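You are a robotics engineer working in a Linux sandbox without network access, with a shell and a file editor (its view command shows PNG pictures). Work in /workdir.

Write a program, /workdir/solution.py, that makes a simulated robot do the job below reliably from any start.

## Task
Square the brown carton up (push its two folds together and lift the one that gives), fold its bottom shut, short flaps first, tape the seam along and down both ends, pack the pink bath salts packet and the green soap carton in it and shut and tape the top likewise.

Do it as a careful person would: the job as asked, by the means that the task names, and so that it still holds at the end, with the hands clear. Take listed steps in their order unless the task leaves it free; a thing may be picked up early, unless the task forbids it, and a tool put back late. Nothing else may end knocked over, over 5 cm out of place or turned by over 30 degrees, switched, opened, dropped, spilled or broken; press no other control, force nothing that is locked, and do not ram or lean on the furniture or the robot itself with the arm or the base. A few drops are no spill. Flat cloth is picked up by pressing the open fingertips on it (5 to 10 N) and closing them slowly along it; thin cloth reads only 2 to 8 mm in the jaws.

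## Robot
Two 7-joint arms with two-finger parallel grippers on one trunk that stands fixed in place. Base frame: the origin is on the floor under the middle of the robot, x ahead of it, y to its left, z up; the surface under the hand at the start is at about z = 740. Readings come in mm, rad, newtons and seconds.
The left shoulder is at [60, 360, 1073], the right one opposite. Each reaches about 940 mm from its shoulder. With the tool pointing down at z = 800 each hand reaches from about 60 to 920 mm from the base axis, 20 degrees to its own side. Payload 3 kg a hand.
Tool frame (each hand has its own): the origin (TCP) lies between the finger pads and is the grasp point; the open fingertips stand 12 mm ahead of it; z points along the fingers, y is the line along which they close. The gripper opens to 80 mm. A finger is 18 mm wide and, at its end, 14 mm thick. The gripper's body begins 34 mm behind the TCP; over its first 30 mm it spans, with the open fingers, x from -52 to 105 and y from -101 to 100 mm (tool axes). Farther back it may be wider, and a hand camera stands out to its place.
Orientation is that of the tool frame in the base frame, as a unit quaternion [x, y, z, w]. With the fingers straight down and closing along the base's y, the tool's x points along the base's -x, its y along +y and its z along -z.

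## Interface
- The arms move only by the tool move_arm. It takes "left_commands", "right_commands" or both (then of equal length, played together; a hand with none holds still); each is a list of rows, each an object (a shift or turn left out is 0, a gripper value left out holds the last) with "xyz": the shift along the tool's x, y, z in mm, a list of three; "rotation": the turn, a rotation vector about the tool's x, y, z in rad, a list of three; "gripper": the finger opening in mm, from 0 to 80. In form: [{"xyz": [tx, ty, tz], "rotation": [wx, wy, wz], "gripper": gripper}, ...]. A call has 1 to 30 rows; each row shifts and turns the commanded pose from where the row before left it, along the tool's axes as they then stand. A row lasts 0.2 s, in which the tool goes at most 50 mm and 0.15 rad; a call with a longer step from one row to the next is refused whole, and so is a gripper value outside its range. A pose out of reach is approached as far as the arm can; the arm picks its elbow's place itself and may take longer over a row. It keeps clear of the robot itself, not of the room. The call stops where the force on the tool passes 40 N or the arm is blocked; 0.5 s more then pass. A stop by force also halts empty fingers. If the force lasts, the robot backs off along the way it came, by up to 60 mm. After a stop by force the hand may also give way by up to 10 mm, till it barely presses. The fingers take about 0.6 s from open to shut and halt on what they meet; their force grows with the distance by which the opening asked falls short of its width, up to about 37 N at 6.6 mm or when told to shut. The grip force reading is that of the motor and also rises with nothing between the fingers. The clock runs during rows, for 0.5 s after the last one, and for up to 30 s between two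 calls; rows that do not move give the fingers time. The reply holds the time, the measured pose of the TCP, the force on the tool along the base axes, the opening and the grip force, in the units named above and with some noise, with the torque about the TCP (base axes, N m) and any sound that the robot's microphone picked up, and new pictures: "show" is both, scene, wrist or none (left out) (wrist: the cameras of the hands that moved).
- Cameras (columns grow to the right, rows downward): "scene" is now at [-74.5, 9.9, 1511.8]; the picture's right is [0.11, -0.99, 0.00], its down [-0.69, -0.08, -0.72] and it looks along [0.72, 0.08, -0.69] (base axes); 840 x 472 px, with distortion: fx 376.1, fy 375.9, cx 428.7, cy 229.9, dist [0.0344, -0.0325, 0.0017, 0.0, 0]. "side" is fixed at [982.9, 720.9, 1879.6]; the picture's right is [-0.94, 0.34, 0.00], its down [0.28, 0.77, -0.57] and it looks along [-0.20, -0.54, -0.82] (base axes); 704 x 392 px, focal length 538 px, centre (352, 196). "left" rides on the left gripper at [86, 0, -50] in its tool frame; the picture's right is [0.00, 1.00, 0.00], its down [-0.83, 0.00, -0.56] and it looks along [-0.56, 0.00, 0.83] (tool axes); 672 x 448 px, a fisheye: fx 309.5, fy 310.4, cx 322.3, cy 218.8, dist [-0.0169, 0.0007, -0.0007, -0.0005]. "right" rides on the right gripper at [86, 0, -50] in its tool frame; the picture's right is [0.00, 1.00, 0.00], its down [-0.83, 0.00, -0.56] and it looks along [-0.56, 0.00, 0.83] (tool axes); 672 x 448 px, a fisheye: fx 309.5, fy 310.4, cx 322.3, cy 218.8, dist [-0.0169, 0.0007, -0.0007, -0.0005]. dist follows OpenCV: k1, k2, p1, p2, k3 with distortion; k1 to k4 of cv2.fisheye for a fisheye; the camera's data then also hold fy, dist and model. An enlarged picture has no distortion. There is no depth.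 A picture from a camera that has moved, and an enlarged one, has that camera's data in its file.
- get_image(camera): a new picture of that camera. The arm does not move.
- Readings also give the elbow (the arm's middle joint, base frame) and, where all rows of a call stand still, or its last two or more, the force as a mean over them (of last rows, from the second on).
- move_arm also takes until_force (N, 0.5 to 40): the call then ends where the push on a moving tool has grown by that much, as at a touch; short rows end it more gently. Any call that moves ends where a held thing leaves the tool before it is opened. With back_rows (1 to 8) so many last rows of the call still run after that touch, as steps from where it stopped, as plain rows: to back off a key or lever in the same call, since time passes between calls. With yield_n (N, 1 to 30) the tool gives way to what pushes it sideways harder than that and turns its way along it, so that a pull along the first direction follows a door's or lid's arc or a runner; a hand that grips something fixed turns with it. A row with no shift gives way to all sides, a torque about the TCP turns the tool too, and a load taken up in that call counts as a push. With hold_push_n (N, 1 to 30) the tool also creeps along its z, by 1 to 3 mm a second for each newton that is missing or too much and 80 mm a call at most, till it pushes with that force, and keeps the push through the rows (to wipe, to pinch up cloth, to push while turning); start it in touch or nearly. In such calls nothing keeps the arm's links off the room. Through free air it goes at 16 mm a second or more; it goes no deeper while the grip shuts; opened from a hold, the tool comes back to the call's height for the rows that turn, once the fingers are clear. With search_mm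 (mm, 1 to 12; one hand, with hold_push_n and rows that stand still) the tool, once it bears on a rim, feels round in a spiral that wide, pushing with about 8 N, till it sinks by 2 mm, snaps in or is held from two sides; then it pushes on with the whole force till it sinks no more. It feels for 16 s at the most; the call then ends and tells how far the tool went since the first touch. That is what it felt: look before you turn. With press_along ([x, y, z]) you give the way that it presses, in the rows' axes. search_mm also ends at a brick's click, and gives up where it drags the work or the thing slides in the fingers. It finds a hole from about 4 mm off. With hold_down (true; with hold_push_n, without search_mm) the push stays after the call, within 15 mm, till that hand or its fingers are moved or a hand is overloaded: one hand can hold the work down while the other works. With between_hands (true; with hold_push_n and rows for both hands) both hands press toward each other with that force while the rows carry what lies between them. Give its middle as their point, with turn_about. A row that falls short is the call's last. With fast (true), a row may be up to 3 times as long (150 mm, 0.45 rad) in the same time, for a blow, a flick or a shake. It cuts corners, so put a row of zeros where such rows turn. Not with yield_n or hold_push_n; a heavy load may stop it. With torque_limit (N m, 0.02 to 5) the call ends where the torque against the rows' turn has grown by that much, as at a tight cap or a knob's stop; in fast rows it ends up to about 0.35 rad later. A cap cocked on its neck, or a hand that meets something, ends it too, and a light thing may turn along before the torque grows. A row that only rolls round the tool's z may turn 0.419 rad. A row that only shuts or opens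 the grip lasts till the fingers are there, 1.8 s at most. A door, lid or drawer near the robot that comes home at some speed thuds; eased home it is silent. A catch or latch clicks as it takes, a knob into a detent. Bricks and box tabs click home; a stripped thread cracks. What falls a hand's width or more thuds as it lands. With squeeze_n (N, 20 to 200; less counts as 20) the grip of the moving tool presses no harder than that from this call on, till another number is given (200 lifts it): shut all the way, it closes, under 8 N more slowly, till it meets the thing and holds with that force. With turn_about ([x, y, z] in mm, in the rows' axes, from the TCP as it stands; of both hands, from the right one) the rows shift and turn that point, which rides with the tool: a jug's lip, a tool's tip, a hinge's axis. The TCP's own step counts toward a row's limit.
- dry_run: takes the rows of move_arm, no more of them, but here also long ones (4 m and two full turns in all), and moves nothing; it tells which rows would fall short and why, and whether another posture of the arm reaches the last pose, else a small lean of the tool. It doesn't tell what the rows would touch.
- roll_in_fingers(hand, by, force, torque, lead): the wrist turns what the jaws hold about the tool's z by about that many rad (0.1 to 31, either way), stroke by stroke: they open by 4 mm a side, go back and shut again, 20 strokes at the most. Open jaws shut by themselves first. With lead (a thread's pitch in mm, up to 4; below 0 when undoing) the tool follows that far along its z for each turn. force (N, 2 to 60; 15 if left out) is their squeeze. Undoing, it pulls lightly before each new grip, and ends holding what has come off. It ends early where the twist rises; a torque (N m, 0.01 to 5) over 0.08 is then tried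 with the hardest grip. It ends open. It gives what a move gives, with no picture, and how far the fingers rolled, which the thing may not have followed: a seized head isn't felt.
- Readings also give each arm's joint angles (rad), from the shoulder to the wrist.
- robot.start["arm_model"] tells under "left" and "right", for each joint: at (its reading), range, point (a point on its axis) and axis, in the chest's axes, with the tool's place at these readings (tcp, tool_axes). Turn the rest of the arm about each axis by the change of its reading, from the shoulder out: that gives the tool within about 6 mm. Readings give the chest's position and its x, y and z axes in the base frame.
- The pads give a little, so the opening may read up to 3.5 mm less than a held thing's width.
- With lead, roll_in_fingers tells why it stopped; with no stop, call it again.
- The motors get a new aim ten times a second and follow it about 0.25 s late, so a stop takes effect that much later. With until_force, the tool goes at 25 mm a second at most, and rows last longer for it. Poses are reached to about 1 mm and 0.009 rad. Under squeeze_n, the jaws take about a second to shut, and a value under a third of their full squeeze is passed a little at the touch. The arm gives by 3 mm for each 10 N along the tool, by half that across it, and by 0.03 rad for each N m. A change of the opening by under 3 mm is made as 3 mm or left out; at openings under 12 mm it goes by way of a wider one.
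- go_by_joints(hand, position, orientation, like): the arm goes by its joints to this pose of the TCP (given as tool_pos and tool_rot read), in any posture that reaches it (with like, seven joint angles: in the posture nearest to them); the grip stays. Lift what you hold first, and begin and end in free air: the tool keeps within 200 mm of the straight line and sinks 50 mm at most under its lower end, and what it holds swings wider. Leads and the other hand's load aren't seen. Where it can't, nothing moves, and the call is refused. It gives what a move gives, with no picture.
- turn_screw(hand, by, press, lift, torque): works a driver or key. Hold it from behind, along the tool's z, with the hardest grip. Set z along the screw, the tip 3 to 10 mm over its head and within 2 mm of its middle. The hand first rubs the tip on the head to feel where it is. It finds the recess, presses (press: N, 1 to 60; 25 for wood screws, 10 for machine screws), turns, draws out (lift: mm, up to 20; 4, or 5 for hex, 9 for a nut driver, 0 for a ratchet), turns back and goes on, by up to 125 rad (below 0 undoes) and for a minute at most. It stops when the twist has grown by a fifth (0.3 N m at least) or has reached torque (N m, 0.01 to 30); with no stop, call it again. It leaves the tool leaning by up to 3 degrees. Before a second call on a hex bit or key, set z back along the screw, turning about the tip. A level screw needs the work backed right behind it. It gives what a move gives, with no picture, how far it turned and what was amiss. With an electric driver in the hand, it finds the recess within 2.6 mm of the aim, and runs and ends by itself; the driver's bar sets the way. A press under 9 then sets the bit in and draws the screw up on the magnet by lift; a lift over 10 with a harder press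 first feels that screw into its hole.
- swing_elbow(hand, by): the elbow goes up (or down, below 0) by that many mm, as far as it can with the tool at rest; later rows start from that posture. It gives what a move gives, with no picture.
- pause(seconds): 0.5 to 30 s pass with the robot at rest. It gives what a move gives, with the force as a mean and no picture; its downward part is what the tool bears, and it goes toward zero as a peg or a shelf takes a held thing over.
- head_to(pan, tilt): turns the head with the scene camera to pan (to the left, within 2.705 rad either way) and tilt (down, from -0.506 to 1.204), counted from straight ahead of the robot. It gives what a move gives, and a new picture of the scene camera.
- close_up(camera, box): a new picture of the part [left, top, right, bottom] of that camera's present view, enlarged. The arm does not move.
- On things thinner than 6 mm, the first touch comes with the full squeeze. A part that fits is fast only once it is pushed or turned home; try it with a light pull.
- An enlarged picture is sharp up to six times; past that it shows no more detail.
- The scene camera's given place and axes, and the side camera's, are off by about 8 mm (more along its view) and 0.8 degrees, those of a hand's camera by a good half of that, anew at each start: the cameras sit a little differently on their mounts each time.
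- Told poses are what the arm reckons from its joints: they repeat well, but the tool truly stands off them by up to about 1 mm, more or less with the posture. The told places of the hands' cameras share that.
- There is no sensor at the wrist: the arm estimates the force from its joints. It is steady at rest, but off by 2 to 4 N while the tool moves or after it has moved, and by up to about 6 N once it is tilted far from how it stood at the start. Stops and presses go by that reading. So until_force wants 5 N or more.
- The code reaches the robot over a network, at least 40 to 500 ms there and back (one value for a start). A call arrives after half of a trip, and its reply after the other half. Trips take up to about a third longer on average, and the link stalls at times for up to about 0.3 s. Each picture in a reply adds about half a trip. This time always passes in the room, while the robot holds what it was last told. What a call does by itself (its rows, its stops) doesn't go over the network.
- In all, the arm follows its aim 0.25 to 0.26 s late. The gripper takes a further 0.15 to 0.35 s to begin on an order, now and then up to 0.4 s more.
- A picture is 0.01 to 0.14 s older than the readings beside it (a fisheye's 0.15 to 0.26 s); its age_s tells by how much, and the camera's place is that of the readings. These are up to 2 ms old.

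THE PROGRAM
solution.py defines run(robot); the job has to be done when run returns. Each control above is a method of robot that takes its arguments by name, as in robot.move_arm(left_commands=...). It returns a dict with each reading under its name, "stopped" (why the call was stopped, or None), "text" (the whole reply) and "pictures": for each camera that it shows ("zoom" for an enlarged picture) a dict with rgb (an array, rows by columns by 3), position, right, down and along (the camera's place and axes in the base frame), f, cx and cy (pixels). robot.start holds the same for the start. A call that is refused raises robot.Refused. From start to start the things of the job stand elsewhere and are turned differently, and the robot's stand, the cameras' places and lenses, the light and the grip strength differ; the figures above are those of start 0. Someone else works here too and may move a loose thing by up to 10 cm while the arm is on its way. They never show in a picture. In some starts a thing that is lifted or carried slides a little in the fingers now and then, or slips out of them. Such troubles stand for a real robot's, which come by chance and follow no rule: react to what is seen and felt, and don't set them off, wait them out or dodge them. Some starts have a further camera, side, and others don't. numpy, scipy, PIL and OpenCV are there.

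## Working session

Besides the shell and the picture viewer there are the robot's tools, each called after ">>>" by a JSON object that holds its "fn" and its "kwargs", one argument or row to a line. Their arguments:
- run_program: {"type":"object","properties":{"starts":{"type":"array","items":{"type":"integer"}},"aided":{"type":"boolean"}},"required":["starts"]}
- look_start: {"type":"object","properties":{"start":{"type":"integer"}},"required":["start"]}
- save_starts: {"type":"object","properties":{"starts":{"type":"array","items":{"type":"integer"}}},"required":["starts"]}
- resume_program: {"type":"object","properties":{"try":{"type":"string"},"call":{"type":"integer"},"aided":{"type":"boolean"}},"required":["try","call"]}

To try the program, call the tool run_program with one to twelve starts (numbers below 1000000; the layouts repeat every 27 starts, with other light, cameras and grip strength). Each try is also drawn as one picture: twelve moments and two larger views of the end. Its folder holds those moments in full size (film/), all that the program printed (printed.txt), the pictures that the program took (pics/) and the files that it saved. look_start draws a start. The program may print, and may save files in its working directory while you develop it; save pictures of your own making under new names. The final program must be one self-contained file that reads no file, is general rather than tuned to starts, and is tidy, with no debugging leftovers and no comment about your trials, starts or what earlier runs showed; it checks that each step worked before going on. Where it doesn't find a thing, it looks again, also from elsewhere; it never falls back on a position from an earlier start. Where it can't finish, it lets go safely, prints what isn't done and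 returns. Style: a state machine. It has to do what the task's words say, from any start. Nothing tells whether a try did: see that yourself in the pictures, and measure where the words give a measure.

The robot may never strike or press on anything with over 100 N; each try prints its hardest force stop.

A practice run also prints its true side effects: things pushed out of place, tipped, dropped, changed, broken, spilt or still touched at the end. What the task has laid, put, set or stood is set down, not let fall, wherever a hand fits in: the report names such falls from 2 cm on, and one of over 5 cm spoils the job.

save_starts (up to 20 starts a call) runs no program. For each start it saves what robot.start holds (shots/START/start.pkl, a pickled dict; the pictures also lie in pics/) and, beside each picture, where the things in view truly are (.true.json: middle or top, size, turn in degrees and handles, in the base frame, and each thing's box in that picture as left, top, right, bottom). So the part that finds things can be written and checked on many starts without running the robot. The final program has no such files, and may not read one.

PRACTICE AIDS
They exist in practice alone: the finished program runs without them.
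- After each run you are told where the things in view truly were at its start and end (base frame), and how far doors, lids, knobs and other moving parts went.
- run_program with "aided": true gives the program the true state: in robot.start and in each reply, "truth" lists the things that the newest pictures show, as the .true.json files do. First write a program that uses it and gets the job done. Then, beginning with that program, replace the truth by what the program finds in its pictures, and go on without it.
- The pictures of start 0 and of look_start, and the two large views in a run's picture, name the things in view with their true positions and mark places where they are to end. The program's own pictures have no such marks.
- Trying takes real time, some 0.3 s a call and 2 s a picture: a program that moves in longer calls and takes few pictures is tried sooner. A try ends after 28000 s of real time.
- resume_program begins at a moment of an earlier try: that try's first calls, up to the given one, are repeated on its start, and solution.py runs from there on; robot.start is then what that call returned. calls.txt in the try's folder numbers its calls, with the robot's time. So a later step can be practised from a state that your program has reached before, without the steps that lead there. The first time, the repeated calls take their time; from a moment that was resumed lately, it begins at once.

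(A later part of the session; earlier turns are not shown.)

```bash
cd /workdir/dev; cat p3a_fit.py p3_sight.py
```

```text
# ---------------------------------------------------------------- pictures

PLAN_CORNER, PLAN_CELLS = vec(300, -900), (900, 900)


def ramp(values, low, high):
    return np.clip((values - low) / (high - low), 0, 1)


def table_white(colours):
    order = np.argsort(colours[:, 2])
    return np.median(colours[order[len(order) * 6 // 10:len(order) * 9 // 10]], axis=0)


class View:
    """An enlarged picture, its colours taken against the table's white."""

    def __init__(self, picture, white, error=np.zeros(6)):
        self.picture, self.error = picture, error
        self.axes = Rotation.from_matrix([picture[k] for k in ('right', 'down', 'along')]).as_matrix()
        self.height, self.width = picture['rgb'].shape[:2]
        self.clutter = np.zeros((self.height, self.width), np.float32)     # where the backdrop misleads
        self.colour = cv2.GaussianBlur(picture['rgb'].astype(np.float32), (0, 0), 0.7) / np.float32(white)

    def camera(self, error=None):
        """The camera's place and axes, put right by a shift and a turn in its own frame."""
        error = self.error if error is None else error
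        turn = Rotation.from_rotvec(error[3:], degrees=True).as_matrix()
        return self.picture['position'] + error[:3] @ self.axes, turn.T @ self.axes

    def project(self, parts, error=None):
        place, axes = self.camera(error)
        centre = vec(self.picture['cx'], self.picture['cy']) - 0.5
        rays = [(np.asarray(part) - place) @ axes.T for part in parts]
        return [ray[..., :2] / ray[..., 2:] * self.picture['f'] + centre for ray in rays]

    def ground(self, pixel, z):
        place, axes = self.camera()
        ray = vec(*(pixel + 0.5 - vec(self.picture['cx'], self.picture['cy'])), self.picture['f']) @ axes
        return place + ray * (z - place[2]) / ray[2]

    def plan_to_picture(self):
        """The homography from a plan of the table, in cells of 2 mm counted from PLAN_CORNER."""
        cells = np.float32([(300, 150), (600, 150), (300, 350), (600, 350)])
        pixels = self.project([np.c_[PLAN_CORNER + 2 * cells[:, ::-1], [TABLE] * 4]])[0]
        return cv2.getPerspectiveTransform(cells, np.float32(pixels))

    def ignore(self, parts):
        self.clutter = np.maximum(self.clutter, cv2.dilate(self.cover(parts), np.ones((9, 9))))

    def brightening(self, lines):
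        """The mean point at which these lines, run side by side, step from dark to bright."""
        blue = np.log(sample(self.colour[..., 2], self.project([np.array(lines)])[0]) + 0.03)
        steps = np.tanh((blue[:, 6:] - blue[:, :-6]) / 0.4).mean(axis=0)
        return np.mean(lines, axis=0)[3 + np.argmax(steps)]

    def votes(self, ink, scale):
        """For and against each pixel's being covered by the thing, at a smaller scale."""
        return cv2.resize(np.minimum(ink * 2 - 1, 1 - self.clutter), None, fx=scale, fy=scale, interpolation=cv2.INTER_AREA)

    def ink(self, kind):
        """For each pixel, from 0 to 1, how much it looks like this stuff."""
        r, g, b = np.log(np.moveaxis(self.colour, 2, 0) + 0.03)
        dark = ramp(self.colour.max(axis=2), 0.55, 0.3)
        if kind == 'black':
            return dark * ramp(r - b, 0.35, 0.2)
        if kind == 'gun':
            return np.maximum(ramp(r - b, 0.3, 0.8), dark)
        if kind == 'carton':
            return np.maximum(ramp(r - b, 0.1, 0.42) * ramp(g - b, 0.0, 0.08) * ramp(r - g, -0.05, 0.03), dark)
        ink = {'pink': ramp(r - g, 0.06, 0.22) * ramp(g - b, 0.12, 0.04),
               'green': ramp(g - r, 0.04, 0.18) * ramp(g - b, 0.0, 0.08)}[kind]
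        return cv2.morphologyEx(ink, cv2.MORPH_CLOSE, np.ones((7, 7)))      # over the white print

    def cover(self, parts, scale=1.0):
        return draw([p * scale for p in self.project(parts)], (round(self.height * scale), round(self.width * scale)))


def draw(parts, shape):
    mask = np.zeros(shape, np.uint8)
    for pixels in parts:
        cv2.fillConvexPoly(mask, cv2.convexHull(np.round(pixels * 8).astype(np.int32)), 1, shift=3)
    return mask


def sample(image, pixels):
    pixels = pixels.astype(np.float32)
    return cv2.remap(image.astype(np.float32), pixels[..., 0], pixels[..., 1], cv2.INTER_LINEAR,
                     borderMode=cv2.BORDER_REPLICATE)


class Outline:
    """Points on the outline of convex parts in a picture, and the edges of the ink near them."""

    def __init__(self, parts, ink, clutter, reach):
        corners, ends, first = np.vstack(parts), [], 0
        for pixels in parts:
            hull = first + cv2.convexHull(pixels.astype(np.float32), returnPoints=False)[:, 0]
            for a, b in zip(hull, np.roll(hull, -1)):
                count = int(np.linalg.norm(corners[b] - corners[a]) / 4 + 0.5)
                ends += [(a, b, (i + 0.5) / count) for i in range(count)]
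            first += len(pixels)
        a, b, share = np.array(ends).T
        self.a, self.b, self.share = a.astype(int), b.astype(int), share[:, None]
        points, side = self.points(parts), corners[self.b] - corners[self.a]
        self.normals = side[:, ::-1] * (1, -1) / np.linalg.norm(side, axis=1)[:, None]
        beyond = points[:, None] + self.normals[:, None] * [[2.5], [5]]
        outside = sample(draw(parts, ink.shape) + clutter, beyond).max(axis=1) < 0.3
        self.seen = outside & np.all((points > 3) & (points < np.array(ink.shape[::-1]) - 4), axis=1)

        offsets = np.arange(-reach - 3, reach + 3.1, 0.5)
        profiles = sample(ink, points[:, None] + self.normals[:, None] * offsets[:, None])
        kernel = np.float32([[1, 2, 3, 4, 4, 3, 0, -3, -4, -4, -3, -2, -1]]) / 17
        steps = cv2.filter2D(profiles, -1, kernel, borderType=cv2.BORDER_REPLICATE)
        best = 6 + np.argmax((steps * (1 - 0.4 * (offsets / reach) ** 2))[:, 6:-6], axis=1)
        before, peak, after = (steps[np.arange(len(best)), best + i] for i in (-1, 0, 1))
        self.found = offsets[best] + 0.5 * np.clip((after - before) / np.maximum(2 * (2 * peak - before - after), 1e-3), -1, 1)
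        self.weights = ramp(peak, 0.15, 0.5) * self.seen
        self.edges = (points * self.normals).sum(axis=1) + self.found

    def points(self, parts):
        corners = np.vstack(parts)
        return corners[self.a] * (1 - self.share) + corners[self.b] * self.share

    def misses(self, parts):
        return (self.points(parts) * self.normals).sum(axis=1) - self.edges


def fit(drawn, views, inks, guess, spread, reaches=(16, 12, 8, 5, 3, 3)):
    """Fits numbers so that the parts drawn from them, in each picture, match the ink's edges.

    Returns the numbers, and the share of the outlines that then lies on an edge.
    """
    guess, spread = vec(*guess), vec(*spread)
    numbers = guess.copy()
    for reach in reaches:
        outlines = [Outline(parts, ink, view.clutter, reach) for parts, view, ink in zip(drawn(numbers), views, inks)]

        def misses(trial):
            return np.concatenate([o.misses(parts) for o, parts in zip(outlines, drawn(trial))])

        miss, weights = misses(numbers), np.concatenate([o.weights for o in outlines])
        slopes = np.column_stack([(misses(numbers + step) - miss) / 0.01 for step in np.diag(spread) * 0.01])
        change, prior = np.zeros(len(guess)), (numbers - guess) / spread
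        for scale in (reach, reach / 2, reach / 3, reach / 3):
            pull = slopes.T * weights / (1 + ((miss + slopes @ change) / scale) ** 2) ** 2 / 10
            change = -np.linalg.solve(pull @ slopes + np.eye(len(guess)), pull @ miss + prior)
        numbers += change * spread
    hits = (abs(miss + slopes @ change) < 2.5) & (weights > 0.3)
    return numbers, hits.sum() / max(1, sum(o.seen.sum() for o in outlines))


def search(view, ink, candidates, radius):
    """Slides each candidate's outline over the ink. Returns the one that covers it best, in its place."""
    scale = min(1.0, 220 / view.width)
    votes = view.votes(ink, scale)
    rows, columns = np.indices(votes.shape)
    best = []
    for thing in candidates:
        parts = thing.parts()
        middle = thing.at(z=np.vstack(parts)[:, 2].mean())
        anchor = view.project([middle])[0] * scale
        pixels = [p * scale - anchor for p in view.project(parts)]
        half = int(np.abs(np.vstack(pixels)).max()) + 2
        mask = draw([p + half for p in pixels], (2 * half + 1, 2 * half + 1))
        scores = cv2.filter2D(votes, -1, mask.astype(np.float32), borderType=cv2.BORDER_CONSTANT)
        within = radius * scale * view.picture['f'] / np.linalg.norm(middle - view.camera()[0])
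        scores[np.hypot(columns - anchor[0], rows - anchor[1]) > within] = -np.inf
        row, column = np.unravel_index(np.argmax(scores), scores.shape)
        x, y, _ = view.ground(vec(column, row) / scale, middle[2])
        best.append((scores[row, column], replace(thing, x=x, y=y)))
    return max(best, key=lambda b: b[0])[1]


class Sight:
    """Finds things with the head camera, which is first put right by looking at the hands."""

    PAN = -0.12
    # Black parts of a hand, in the tool's frame: its camera's housing and a finger pad at full opening.
    HOUSING = block(*[(-11.65, 11.65)] * 3) @ rot(Y, -34).T + vec(93.0, 0, -65.9)
    PAD = rounded((-9.2, 9.2), (40.5, 50.0), (-5.3, 11.3), 1.5)

    def __init__(self, arms):
        self.arms = arms
        self.pan = self.head = self.white = None
        self.error = np.zeros(6)                            # of the head camera's mount
        self.backdrop = np.zeros(PLAN_CELLS, np.float32)    # a plan of what misleads
        self.seen = {}                                      # each thing as it was last seen

    # ---- taking pictures

    def turn_head(self, pan):
        if pan != self.pan:
            self.pan, self.head = pan, self.arms.call('head_to', pan=pan, tilt=0.8)['pictures']['scene']
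        if self.white is None:
            spots = block(np.arange(600, 820, 10), np.arange(-500, 300, 10), (TABLE,))
            columns, rows = View(self.head, 1).project([spots])[0].astype(int).T
            self.white = table_white(self.head['rgb'][rows, columns])

    def close_up(self, camera, box):
        return self.arms.call('close_up', camera=camera, box=[int(v) for v in box])['pictures']['zoom']

    def view(self, parts, margin):
        """An enlarged picture from the head that holds these parts, with a margin in mm."""
        head, points = View(self.head, 1), np.vstack(parts)
        pixels = head.project([points])[0]
        margin = margin * self.head['f'] / np.linalg.norm(points.mean(axis=0) - self.head['position'])
        low, high = pixels.min(axis=0) - margin, pixels.max(axis=0) + margin
        half = np.maximum((high - low) / 2, (90, 50))
        half = np.maximum(half, half[::-1] * (1.2, 0.4))
        size = vec(head.width, head.height)
        middle = np.clip((low + high) / 2, 40, size - 40)
        view = View(self.close_up('scene', np.clip([middle - half, middle + half], 0, size).ravel()), self.white, self.error)
        view.clutter = cv2.warpPerspective(self.backdrop, view.plan_to_picture(), (view.width, view.height))
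        return view

    def overview(self):
        return self.view([block((430, 1300), (-760, 560), (TABLE,))], 0)

    def hand_view(self, hand, pose, box):
        """An enlarged picture from a parked hand, which goes to this pose for it."""
        self.arms.swing(FROM_ABOVE, **{hand: backed(pose, 60)}, opening=80)
        self.arms.go(**{hand: pose}, rest=3)
        picture = self.close_up(hand, box)
        self.arms.go(**{hand: backed(pose, 60)})
        self.arms.park(hand)
        return View(picture, table_white(picture['rgb'][::4, ::4].reshape(-1, 3)))

    # ---- getting to know the room

    def calibrate(self):
        """Shows the hands to the head camera, and fits how that sits on its mount."""
        shots = []
        for middle, apart in ((vec(560, -110, 850), 130), (vec(700, -110, 850), 70), (vec(640, -110, 950), 110)):
            self.arms.swing(FROM_SIDE, opening=80, rest=2, **{
                hand: (middle - inward * apart, pitched(inward, 20)) for hand, inward in zip(HANDS, (-Y, Y))})
            marks = [mark for pose in map(self.arms.pose, HANDS)
                     for mark in placed([self.HOUSING, self.PAD * (1, np.sign(pose[1][0, 1]), 1)], pose)]
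            shots.append((self.view([block(*zip(middle - (0, 195, 0), middle + (0, 195, 130)))], 30), marks))
        self.arms.park()
        views = [view for view, _ in shots]
        inks = [view.ink('black') for view in views]

        def drawn(error):
            return [view.project(marks, error) for view, marks in shots]

        reach = 110
        scores = sum(cv2.matchTemplate(np.pad(ink * 2 - 1, reach, constant_values=-1).astype(np.float32),
                                       draw(parts, ink.shape).astype(np.float32), cv2.TM_CCORR)
                     for ink, parts in zip(inks, drawn(np.zeros(6))))
        down, right = np.array(np.unravel_index(np.argmax(scores), scores.shape)) - reach
        turn = np.degrees(vec(down, -right, 0)) / np.mean([view.picture['f'] for view in views])
        error, match = fit(drawn, views, inks, (0, 0, 0, *turn), (8, 8, 8, 1, 1, 1), (24, 16, 12, 8, 5, 3, 3))
        if match < 0.6:
            raise Trouble('the hands were not recognised in the pictures')
        self.error = error

    def survey(self):
        """Finds the things of the job and the free part of the table."""
        self.turn_head(self.PAN)
        self.backdrop[:] = 0
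        self.calibrate()
        wide = self.overview()
        near = wide.brightening([[(x, y, TABLE) for x in range(340, 660, 3)] for y in range(-250, 330, 10)])[0] + 20
        left = wide.brightening([[(near + x, y, TABLE) for y in range(680, 300, -3)] for x in range(10, 250, 10)])[1]
        x, y = PLAN_CORNER[:, None, None] + 2 * np.indices(PLAN_CELLS)
        self.backdrop[(x < near - 30) | (y > left + 10)] = 1
        middle = near + 200, -100
        anywhere = {'carton': Carton(*middle, ACROSS), 'gun': Gun(*middle, 0),
                    **{name: Packet(*middle, 0, size) for name, size in PACKETS.items()}}
        for name, thing in anywhere.items():
            wide.ignore(self.find(name, thing, known=False).parts())
        strange = np.float32((wide.ink('carton') > 0.4) & (wide.clutter == 0))
        strange = cv2.warpPerspective(strange, np.linalg.inv(wide.plan_to_picture()), PLAN_CELLS)
        self.backdrop = np.maximum(self.backdrop, cv2.dilate(strange, np.ones((3, 3))))
        behind = (cv2.erode(strange, np.ones((3, 3))) > 0.5) & (x > near + 250) & (abs(y + 30) < 280)
        return Room(near, x[behind].min(initial=1100) - 45, left)

    # ---- finding things

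    def find(self, name, thing, known=True):
        """Looks for a thing where it should be, then all over the table, then from elsewhere."""
        for view, guess in self.leads(name, thing, known):
            found, match = self.match(name, view, guess)
            if match < 0.75:
                found, match = max([(found, match)] + [self.match(name, view, lie) for lie in guess.lies() if lie != guess],
                                   key=lambda result: result[1])
            if match > 0.5:
                self.seen[name] = found
                return found
        raise Trouble(f'the {name} was not found')

    def leads(self, name, thing, known):
        """Pictures in which the thing may be, each with a guess at its place."""
        def plain(view):
            for other in {'carton', 'gun'} & set(self.seen) - {name}:
                view.ignore(self.seen[other].parts())
            return view

        def spotted(view):
            turns = range(-180, 180, 10) if name == 'gun' else range(-90, 90, 10)
            lies = thing.lies() if known else [thing]
            return search(plain(view), view.ink(name), [replace(lie, yaw=thing.yaw + t) for lie in lies for t in turns], 800)

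        self.turn_head(self.PAN)
        if known:
            yield plain(self.view(thing.parts(), 50)), thing
        for pan in (self.PAN, self.PAN + 0.4, self.PAN - 0.4):
            self.turn_head(pan)
            guess = spotted(self.overview())
            yield plain(self.view(guess.parts(), 50)), guess
        for hand, y in (('left', 150), ('right', -400)):
            if self.arms.is_parked(hand):
                view = self.hand_view(hand, (vec(600, y, 1120), frame(-Z, -X)), (110, 40, 540, 360))
                yield view, spotted(view)

    @staticmethod
    def refine(view, ink, thing, **spreads):
        """Fits a thing's place, and further fields given with their uncertainty. Returns it and the match."""
        spreads = {'x': 10, 'y': 10, 'yaw': 6, **spreads}
        sizes = [np.size(getattr(thing, name)) for name in spreads]

        def built(numbers):
            values = np.split(numbers, np.cumsum(sizes)[:-1])
            return replace(thing, **{name: tuple(v) if len(v) > 1 else v[0] for name, v in zip(spreads, values)})

        numbers, match = fit(lambda n: [view.project(built(n).parts())], [view], [ink],
                             np.hstack([getattr(thing, name) for name in spreads]),
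                             np.repeat(list(spreads.values()), sizes))
        return built(numbers), match

    def match(self, name, view, guess):
        """The thing near the guess that fits the picture best, and the share of its outline that fits."""
        ink = view.ink(name)
        turns = range(-90, 90, 10) if name in PACKETS else range(-24, 25, 6)
        guesses = [replace(guess, yaw=guess.yaw + turn) for turn in turns]
        if name == 'carton' and guess.lie == 'lying':
            guesses = [replace(g, corner=corner) for g in guesses for corner in range(30, 111, 20)]
        thing = search(view, ink, guesses, 130)
        thing = search(view, ink, [replace(thing, yaw=thing.yaw + turn) for turn in (-3, 0, 3)], 15)
        if name != 'carton' or thing.lie == 'flat':
            return self.refine(view, ink, thing)
        if thing.lie == 'lying':
            return self.refine(view, ink, thing, corner=10)
        carton, _ = self.refine(view, ink, thing, corner=2, long=10, short=10)
        votes = view.votes(ink, 0.5)
        per_degree = (view.picture['f'] / 2000) ** 2 * 2
        for pair in ('long', 'short'):
            for i, likely in enumerate(getattr(guess, pair)):
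                def bent(angle):
                    return replace(carton, **{pair: tuple(angle if k == i else a for k, a in enumerate(getattr(carton, pair)))})

                carton = bent(max((likely, *range(-40, 91, 5)), key=lambda angle: (
                    (view.cover(bent(angle).parts(), 0.5) * votes).sum() - per_degree * abs(angle - likely))))
        return self.refine(view, ink, carton, corner=2, long=5, short=5)

    def glimpse(self, carton, hidden):
        """The carton, where it has shifted a little and these parts hide some of it."""
        view = self.view(carton.parts(), 30)
        view.ignore(hidden)
        found, match = self.refine(view, view.ink('carton'), carton)
        return found if match > 0.6 else carton

    def in_hand(self, hand, name, thing, hold, spread):
        """A held thing's pose in the tool's frame. It may have slid along the pads and tilted between them."""
        place, axes = pose = self.arms.pose(hand)

        def slid(numbers):
            tilt = rot(Y, numbers[2])
            return tilt @ hold[0] + vec(numbers[0], 0, numbers[1]), tilt @ hold[1]

        def parts(numbers):
            return placed(placed(thing.shape, slid(numbers)), pose)

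        view = self.view(parts((0, 0, 0)), 50)
        view.ignore(placed(hand_parts(self.arms.opening(hand)), pose))
        ink = view.ink(name)
        results = [fit(lambda n: [view.project(parts(n))], [view], [ink], np.multiply(spread, start), spread)
                   for start in [(0, 0, 0), *np.eye(3) * 2, *np.eye(3) * -2]]
        numbers, match = max(results, key=lambda result: result[1] + 0.1 * (result is results[0]))
        if match < 0.4:
            raise Trouble(f'the {name} is not seen in the hand as it should be')
        return slid(numbers)

    # ---- checking the work

    def lies_inside(self, name, carton):
        """Whether a packet's colour shows through the carton's open top."""
        mouth = [placed([block((-END, END), (-SIDE, SIDE), (0,))], (carton.at(z=carton.crease), rot(Z, carton.yaw)))[0]]
        view = self.view(carton.parts(), 30)
        scale = view.picture['f'] / np.linalg.norm(carton.at() - view.camera()[0])
        return (view.ink(name) * view.cover(mouth)).sum() / scale ** 2 > 400

    @staticmethod
    def tape_length(view, start, way, sideways, length):
        """How far tape runs, unbroken, on both sides of a line: it differs from the board beside it."""
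        runs = np.arange(4, length, 2)
        colours = {aside: np.log(sample(view.colour, view.project([start + np.outer(runs, way) + sideways * aside])[0][None])[0] + 0.03)
                   for aside in (-45, -9, 9, 45)}
        bare = [np.linalg.norm(colours[9 * side] - colours[45 * side], axis=1) < 0.2 for side in (-1, 1)]
        broken = np.convolve(bare[0] | bare[1], np.ones(4), 'valid') == 4
        return runs[np.argmax(broken)] if broken.any() else length

    def tape(self, box):
        """The length of the tape down the near end, along the seam, and down the far end."""
        head = self.view(box.parts(), 30)
        hand = self.hand_view('right', (box.at(END + 5, z=box.lid + 69), pitched(box.along, 75)), (170, 140, 480, 360))
        near, far = box.at(-END, z=box.lid), box.at(END, z=box.lid)
        return (self.tape_length(head, near, -Z, box.across, 90),
                self.tape_length(head, near, box.along, box.across, 2 * END - 4),
                self.tape_length(hand, far, -Z, box.across, 90))
```

```bash
cd /workdir/dev; sed -n 1,330p p4_job.py
```

```text
# ---------------------------------------------------------------- the job

class Job:
    """A state machine: each state does one step, checks it and names the next state."""

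    PACKING_TILT = 10       # keeps the hand's camera over the carton's wall
    SHORTEST_LEG = 30       # of the tape, down an end

    def __init__(self, robot):
        self.arms = Arms(robot)
        self.sight = Sight(self.arms)
        self.room = self.carton = self.gun = self.gun_home = None
        self.flat_spot = self.across_spot = self.ahead_spot = self.border = None
        self.packets = {}                           # those not yet packed, by name
        self.packed = {}
        self.sealed = set()                         # the lies of the carton in which its upper seam was taped
        self.carried = None                         # name of the packet in the left hand
        self.packet_hold = self.gun_hold = None     # poses of held things in the tool's frame
        self.failed = None                          # the state that last ran into trouble

    def run(self, state='survey'):
        visits = Counter()
        while state and visits[state] < 8:
            visits[state] += 1
            try:
                state = getattr(self, state)()
            except Trouble as trouble:
                print(f'{state}: {trouble}')
                if state != 'recover':
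                    self.failed = state
                state = 'recover'
        if state:
            self.give_up()
        else:
            print('The carton is packed, and taped at the bottom and the top.')

    def look(self, **expected):
        """Finds the carton anew, which should be as it was but for the changes given."""
        self.carton = self.sight.find('carton', replace(self.carton, **expected))
        return self.carton

    def check(self, lies, **expected):
        if self.look(**expected).lie not in lies:
            raise Trouble('the carton does not lie as it should')
        return self.carton

    def find_packet(self, name):
        self.packets[name] = self.sight.find(name, self.packets[name])
        return self.packets[name]

    # ---- getting ready

    def survey(self):
        self.arms.park()
        self.room = self.sight.survey()
        seen, near, far = self.sight.seen, self.room.near, self.room.far
        self.carton, self.gun, self.gun_home = seen['carton'], seen['gun'], seen['gun']
        self.packets = {name: seen[name] for name in PACKETS}
        y = max(np.vstack(self.gun.parts())[:, 1].max() + 310, -200)
        self.flat_spot = Thing(max(near + 130, min(self.carton.x, 690, far - 150)), y, ACROSS)
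        x = max(near + 100, min(620, far - 160))
        self.across_spot = Thing(x, min(max(y + 75, -125 + 1.3 * (x - 620)), -60), ACROSS)
        self.ahead_spot = Thing(max(near + 135, min(680, far - 190)), np.clip(y + 75, -130, -70), AHEAD)
        self.border = max(self.flat_spot.y + 350, self.across_spot.y + 230)     # the hands need the table to its right
        return 'clear_space'

    def clear_space(self):
        """Sets packets that are in the hands' way, or hard to reach, aside."""
        for name in sorted(self.packets, key=lambda n: self.packets[n].x):
            if self.find_packet(name).parts()[0][:, 1].min() < self.border - 5 or not self.packing_grasp(name):
                if grasp := self.any_grasp(name):
                    self.pick(name, grasp)
                    self.put_aside()
                    return 'clear_space'
        return 'place_flat'

    def grasp(self, name, camera, tilt, lean=0, offset=0):
        """The left hand's pose on a packet, its opening and its lean, if that is in reach and clear."""
        packet = self.packets[name]
        opening = min(80, packet.size[1] + 18)
        axes = frame(-Z, packet.along * camera) @ rot(Y, tilt) @ rot(X, lean)
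        lowest = TABLE + 4 + (opening / 2 + 14) * sin(abs(lean)) + 9 * sin(tilt)
        tip = lowest if lean else max(lowest, TABLE + packet.size[2] - 16 - 0.25 * max(0, tilt - 10))
        pose = packet.at(offset, z=tip - axes[2, 2] * FINGERTIP), axes
        fingers = block((-9, 9), np.outer((-1, 1), opening / 2 + vec(0, 14)).ravel(), (0, FINGERTIP))
        body = block((-25, 25), range(-100, 101, 20), (-34, -100))
        points = np.vstack(placed([fingers, body, block((50, 80, 113), (-13, 13), (-47, -85))], pose))
        if any(other.distance(points) < 3 for n, other in (*self.packets.items(), ('carton', self.carton.bulk())) if n != name):
            return None
        outward = heading(bearing(pose[0] - self.arms.model['left'].points[0]))
        if any(self.arms.margin('left', probe) < 0.2 for probe in (shifted(pose, outward * 15), pose, backed(pose, 80))):
            return None
        return pose, opening, lean

    def packing_grasp(self, name):
        packet = self.packets[name]
        cameras = sorted((1, -1), key=lambda camera: camera * packet.along[0])
        return next(filter(None, (self.grasp(name, camera, self.PACKING_TILT) for camera in cameras)), None)

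    def any_grasp(self, name):
        ways = [(camera, tilt, lean, offset) for camera in (1, -1) for tilt in (0, 10, 25, 40)
                for lean in (0, 9, -9, 17, -17, 24, -24) for offset in (0, 18, -18)
                if 79 * sin(abs(lean)) < self.packets[name].size[2] - 7]
        ways.sort(key=lambda w: w[1] + 3 * abs(w[2]) + abs(w[3]) + 5 * w[0] * self.packets[name].along[0])
        return next(filter(None, (self.grasp(name, *way) for way in ways)), None)

    def pick(self, name, grasp):
        """Takes a packet up in the left hand."""
        arms, packet, (pose, opening, lean) = self.arms, self.packets[name], grasp
        over = backed(pose, 80)
        arms.swing(FROM_ABOVE, left=((over[0] - X * 30) * (1, 1, 0) + Z * (TABLE + 230), pose[1]), opening=opening)
        arms.go(left=[over, backed(pose, 50)])
        arms.go(left=pose, step=12, until_force=14)
        width = arms.grip('left', 0, squeeze=20)
        if not -8 < width - packet.size[1] < 4 + 35 * sin(abs(lean)):
            raise Trouble(f'the fingers did not close on the {name} packet')
        self.carried, self.packet_hold = name, within(pose, packet.pose)
        arms.go(left=backed(pose, 20), step=10, loaded=True)

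    def carrying(self, spot, bottom, flip):
        """The hand's pose that has the carried packet level over a spot, its underside at this height."""
        middle = spot.at(z=bottom + self.packets[self.carried].size[2] / 2)
        return touching(middle, rot(Z, spot.yaw + flip) @ self.packet_hold[1].T, self.packet_hold[0])

    def put_aside(self):
        """Sets the carried packet down on a free place to the left, from which it is easy to take."""
        arms, name, packet = self.arms, self.carried, self.packets[self.carried]
        others = [p for n, p in self.packets.items() if n != name]
        spots = [replace(packet, x=x, y=y, yaw=0) for x in np.arange(self.room.near + 75, 790, 145)
                 for y in np.arange(self.border + 40, max(self.room.left - 50, self.border + 41), 20)]
        spot = min(spots, key=lambda s: s.apart(packet) + s.y
                   + 100 * sum(max(0, 35 - o.distance(s.parts()[0]), 120 - o.apart(s)) for o in others))
        place, axes = arms.pose('left')
        flip = max((0, 180), key=lambda f: min(0.4, arms.margin('left', self.carrying(spot, TABLE, f)))
                   + 0.01 * self.carrying(spot, TABLE, f)[1][:, 0] @ axes[:, 0])
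        arms.go(left=(place + vec(-15, 8, 45), axes), step=20)
        arms.swing(FROM_ABOVE, left=self.carrying(spot, max(TABLE + 60, place[2]), flip), step=30)
        arms.go(left=self.carrying(spot, TABLE + 15, flip), step=25, rest=1)
        arms.lower('left', self.carrying(spot, TABLE + 1, flip), 18)
        arms.grip('left', min(80, packet.size[1] + 18))
        self.packets[name], self.carried = spot, None
        arms.raise_hands(110, 'left')
        arms.park('left')

    def place_flat(self):
        """Slides the flat carton, under the right hand's fingertips, to where both hands have room."""
        arms, spot, flat = self.arms, self.flat_spot, self.check(('flat',))
        if flat.is_at(spot, 15, 6):
            return 'square'

        def on(sheet, z):
            return sheet.at(35, z=z + FINGERTIP), frame(-Z, -sheet.across)

        arms.swing(FROM_ABOVE, right=on(flat, TABLE + 120), opening=80)
        arms.go(right=on(flat, TABLE + 25))
        arms.go(right=on(flat, TABLE + 7), step=6, rest=1)
        arms.go(right=on(spot, TABLE + 7), step=15, turn=0.07, rest=1, loaded=True)
        arms.raise_hands(120, 'right')
        arms.park('right')
        self.carton = flat.moved(spot)
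        return 'place_flat'

    # ---- squaring

    def square(self):
        """Pushes the two folds together and lifts the right one, then bends the tube past square."""
        arms, tube = self.arms, self.carton
        along, across = tube.along, tube.across
        opened = 0 if tube.lie == 'flat' else tube.corner
        fold = tube.at(-(LENGTH + WIDTH * cos(opened)) / 2)
        left_part, right_part = vec(-9, 0, 9), vec(-9, 0, 4)

        def opening_up(angle, lift, push):
            tilt = min(bearing(vec(LENGTH + WIDTH * cos(angle), WIDTH * sin(angle))) + lift, 27)
            lean = rot(across, -tilt)
            height = 0.5 + 3 * cos(tilt) + 15 * sin(tilt)
            wall = 0 if angle < 15 else np.clip(((height - 4) * cos(angle) - 4) / sin(angle), -4, 2)
            other = fold + Z * 4 + rot(across, -lift) @ (along * (LENGTH + WIDTH * cos(angle)) + Z * WIDTH * sin(angle))
            return {'left': touching(fold + along * (wall + push / 2) + Z * height, lean @ frame(-Z, -along), left_part),
                    'right': touching(other + lean @ along * (3 * sin(angle) - push / 2),
                                      lean @ frame(-Z, along), right_part)}

        def bending(angle):
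            left, right = opening_up(90, 1, 0).values()
            rise = along * (LENGTH * (1 - cos(angle)) + 4) + Z * LENGTH * sin(angle)
            return {'left': touching(left[0] + left[1] @ left_part + rise, rot(across, -min(angle, 20)) @ left[1], left_part),
                    'right': touching(right[0] + right[1] @ right_part, rot(across, 0.7 * angle) @ right[1], right_part)}

        def beside(gap, height=0):
            left, right = opening_up(2, -0.8, -2 * gap).values()
            return {'left': shifted(left, Z * height), 'right': (vec(*right[0][:2], TABLE + 13 + height), right[1])}

        if tube.lie == 'flat':
            arms.swing(FROM_ABOVE, **beside(12, 150), opening=50)
            arms.go(**beside(12, 20))
            arms.go(**beside(12), step=8, rest=1)
            arms.go(**beside(-6), step=4, rest=2)
            for stage in ((2, 4, 8), (2, 5, 8), (8, 4, 8)):
                arms.go(**opening_up(*stage), step=8, turn=0.04, rest=2, loaded=True)
        else:
            arms.swing(FROM_ABOVE, **{h: shifted(p, Z * 170) for h, p in opening_up(opened, 0, -120).items()}, opening=50)
            arms.follow([opening_up(opened, 0, -gap) for gap in (80, 0)], step=15)
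        stages = [stage for stage in ((20, 2, 4), (40, 1, 2), (60, 1, 0)) if stage[0] > opened] + [(80, 1, 0)]
        arms.follow([opening_up(*stage) for stage in stages], step=8, turn=0.04, rest=1, loaded=True)
        arms.follow([bending(a) for a in (5, 15, 25, 35, 45, 54)], step=10, turn=0.05, rest=2, loaded=True)
        arms.follow([bending(a) for a in (45, 30, 15, 5, 1)], step=10, turn=0.05, rest=1, loaded=True)
        left, right = arms.pose('left'), arms.pose('right')
        arms.go(left=[shifted(left, -along * 35 + Z * 15), shifted(left, -along * 90 + Z * 230)],
                right=[shifted(right, along * 45 + Z * 20), shifted(right, along * 90 + Z * 130)], step=25)
        arms.park()
        middle = fold + along * (LENGTH / 2 + 15)
        if abs(self.check(('lying',), x=middle[0], y=middle[1], lie='lying', corner=90).corner - 90) > 12:
            raise Trouble('the carton did not stay square')
        return 'stand_up'

    def stand_up(self):
        """Takes the tube by its end walls and stands it on its top flaps."""
        arms, tube, spot = self.arms, self.carton, self.across_spot
        toward_bottom, over_middle = 12, 45

        def holding(point, yaw, roll, gap):
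            along = heading(yaw)
            return {h: touching(point - inward * (END + gap), rot(-along, roll) @ frame(inward, Z), vec(0, 0, FINGERTIP))
                    for h, inward in (('left', along), ('right', -along))}

        start = tube.at(0, -toward_bottom, TABLE + SIDE + over_middle)
        goal = spot.at(0, over_middle, TABLE + FLAP + HEIGHT / 2 + toward_bottom + 2)
        arms.swing(FROM_SIDE, **holding(start + Z * 170, tube.yaw, -20, 80), opening=30)
        arms.go(**holding(start, tube.yaw, -20, 30))
        arms.go(**holding(start, tube.yaw, -20, -4), step=6, rest=2)
        arms.follow([holding(start + (goal - start) * f + Z * 60, tube.yaw + wrap(spot.yaw - tube.yaw) * f, -20 + 90 * f, -4)
                     for f in (0, 0.25, 0.5, 0.75, 1)], step=20, loaded=True)
        arms.go(**holding(goal, spot.yaw, 70, -3), step=10, rest=1, loaded=True)
        arms.go(**holding(goal, spot.yaw, 70, 30), step=8, loaded=True)
        arms.go(**holding(goal + Z * 200, spot.yaw, 0, 90))
        arms.park()
        self.carton = Carton(spot.x, spot.y, spot.yaw, 'down')
        return 'fold_short'

    # ---- flaps

    def bring(self, spot):
        """Has the standing carton at a spot. Returns it as it is seen there."""
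        lie = self.carton.lie
        for _ in range(3):
            if self.check((lie,)).is_at(spot, 35, 10):
                return self.carton
            self.steer(spot)
        raise Trouble('the carton does not go to its place')

    def steer(self, spot):
        """Slides and turns the carton to a spot by a long flap, pinched in the right hand."""
        arms, box = self.arms, self.carton
        tilt = rot(-box.along, box.long[0])
        point = box.at(0, -(WIDTH + BOARD) / 2, box.crease) + tilt @ Z * (FLAP - 13)

        def along_the_way(share, axes):
            turn = rot(Z, wrap(spot.yaw - box.yaw) * share)
            return box.at() + (spot.at() - box.at()) * share + turn @ (point - box.at()), turn @ axes

        axes = max((tilt @ frame(-Z, box.along * side) for side in (-1, 1)),
                   key=lambda axes: min(arms.margin('right', along_the_way(share, axes)) for share in (0, 0.5, 1)))
        pose = point, axes
        arms.swing(FROM_ABOVE, right=shifted(backed(pose, 50), Z * 60), opening=45)
        arms.go(right=[backed(pose, 50), pose], step=15)
        if not 1 < arms.grip('right', 0, squeeze=20) < 8:
            raise Trouble('the fingers did not close on the flap')
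        arms.go(right=[along_the_way(f, axes) for f in np.linspace(0, 1, 9)[1:]], step=12, turn=0.08, rest=1, loaded=True)
        arms.grip('right', 45)
        pose = backed(arms.pose('right'), 50)
        arms.go(right=[pose, shifted(pose, Z * 60)])
        arms.park('right')
        self.carton = box.moved(spot)

    def fold_short(self):
        """Bends both short flaps far into the carton, so that they stay about level."""
        arms, box = self.arms, self.bring(self.across_spot)

        def at(inside, height):
            poses = {}
            for hand, inward in (('left', box.along), ('right', -box.along)):
                axes = frame(inward * cos(78) - Z * sin(78), -box.across)
                point = box.at(0, -12, box.crease + height) + inward * (inside - LENGTH / 2)
                poses[hand] = touching(point, axes, vec(0, 40 * np.sign(axes[:, 1] @ inward), FINGERTIP))
            return poses

        outside = -35 + FLAP * sin(min(*box.short, 0))
        arms.swing(FROM_ABOVE, **at(outside, 130), opening=80)
        arms.go(**at(outside, 46))
        arms.follow([at(*p) for p in ((10, 42), (22, 25), (28, 8), (28, -5), (27, -20), (22, -28), (16, -33), (11, -35))],
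                    step=7, rest=8)
        arms.follow([at(*p) for p in ((27, -20), (29, 0), (29, 40))], step=12, loaded=True)
        arms.go(**at(10, 140))
        arms.park()
        if min(self.look(short=(85, 85)).short) < 65:
            raise Trouble('a short flap did not stay folded')
        return 'fold_long'

    def fold_long(self):
        """Folds both long flaps down on the short ones. They spring about halfway back."""
        arms, box = self.arms, self.bring(self.ahead_spot)
        tips = np.array([(-9, 0, 9), (-6, 0, 12), (6, 0, 12)], float)

        def at(angle, gap=0):
            poses = {}
            for hand, inward in (('left', -box.across), ('right', box.across)):
                axes = pitched(inward, 30)
                outward, up = Z * sin(angle) - inward * cos(angle), inward * sin(angle) + Z * cos(angle)
                height = tips @ axes.T @ outward
                weight = np.exp((height.min() - height) / 1.5)
                contact = weight @ tips @ axes.T / weight.sum()
                crease = box.at(z=box.crease + 1) - inward * WIDTH / 2
                poses[hand] = crease + up * (45 - contact @ up) + outward * (BOARD + gap - height.min()), axes
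            return poses

        start = min(*box.long, 30)
        arms.swing(FROM_SIDE, **{h: shifted(p, Z * 110) for h, p in at(start, 50).items()}, opening=40)
        arms.go(**at(start, 25))
        arms.follow([at(a) for a in (*np.arange(start, 88, 15), 91)], step=8, rest=1)
        arms.follow([at(70), at(50), at(30), at(30, 40)], step=15, loaded=True)
        arms.raise_hands(110, *HANDS)
        arms.park()
        if min(self.look(long=(47, 47)).long) < 30:
            raise Trouble('a long flap did not stay folded')
        return 'take_gun'

    def spread(self, toward, reach, flap, angle):
        """Bends two opposite flaps outward, with a hand inside each."""
```

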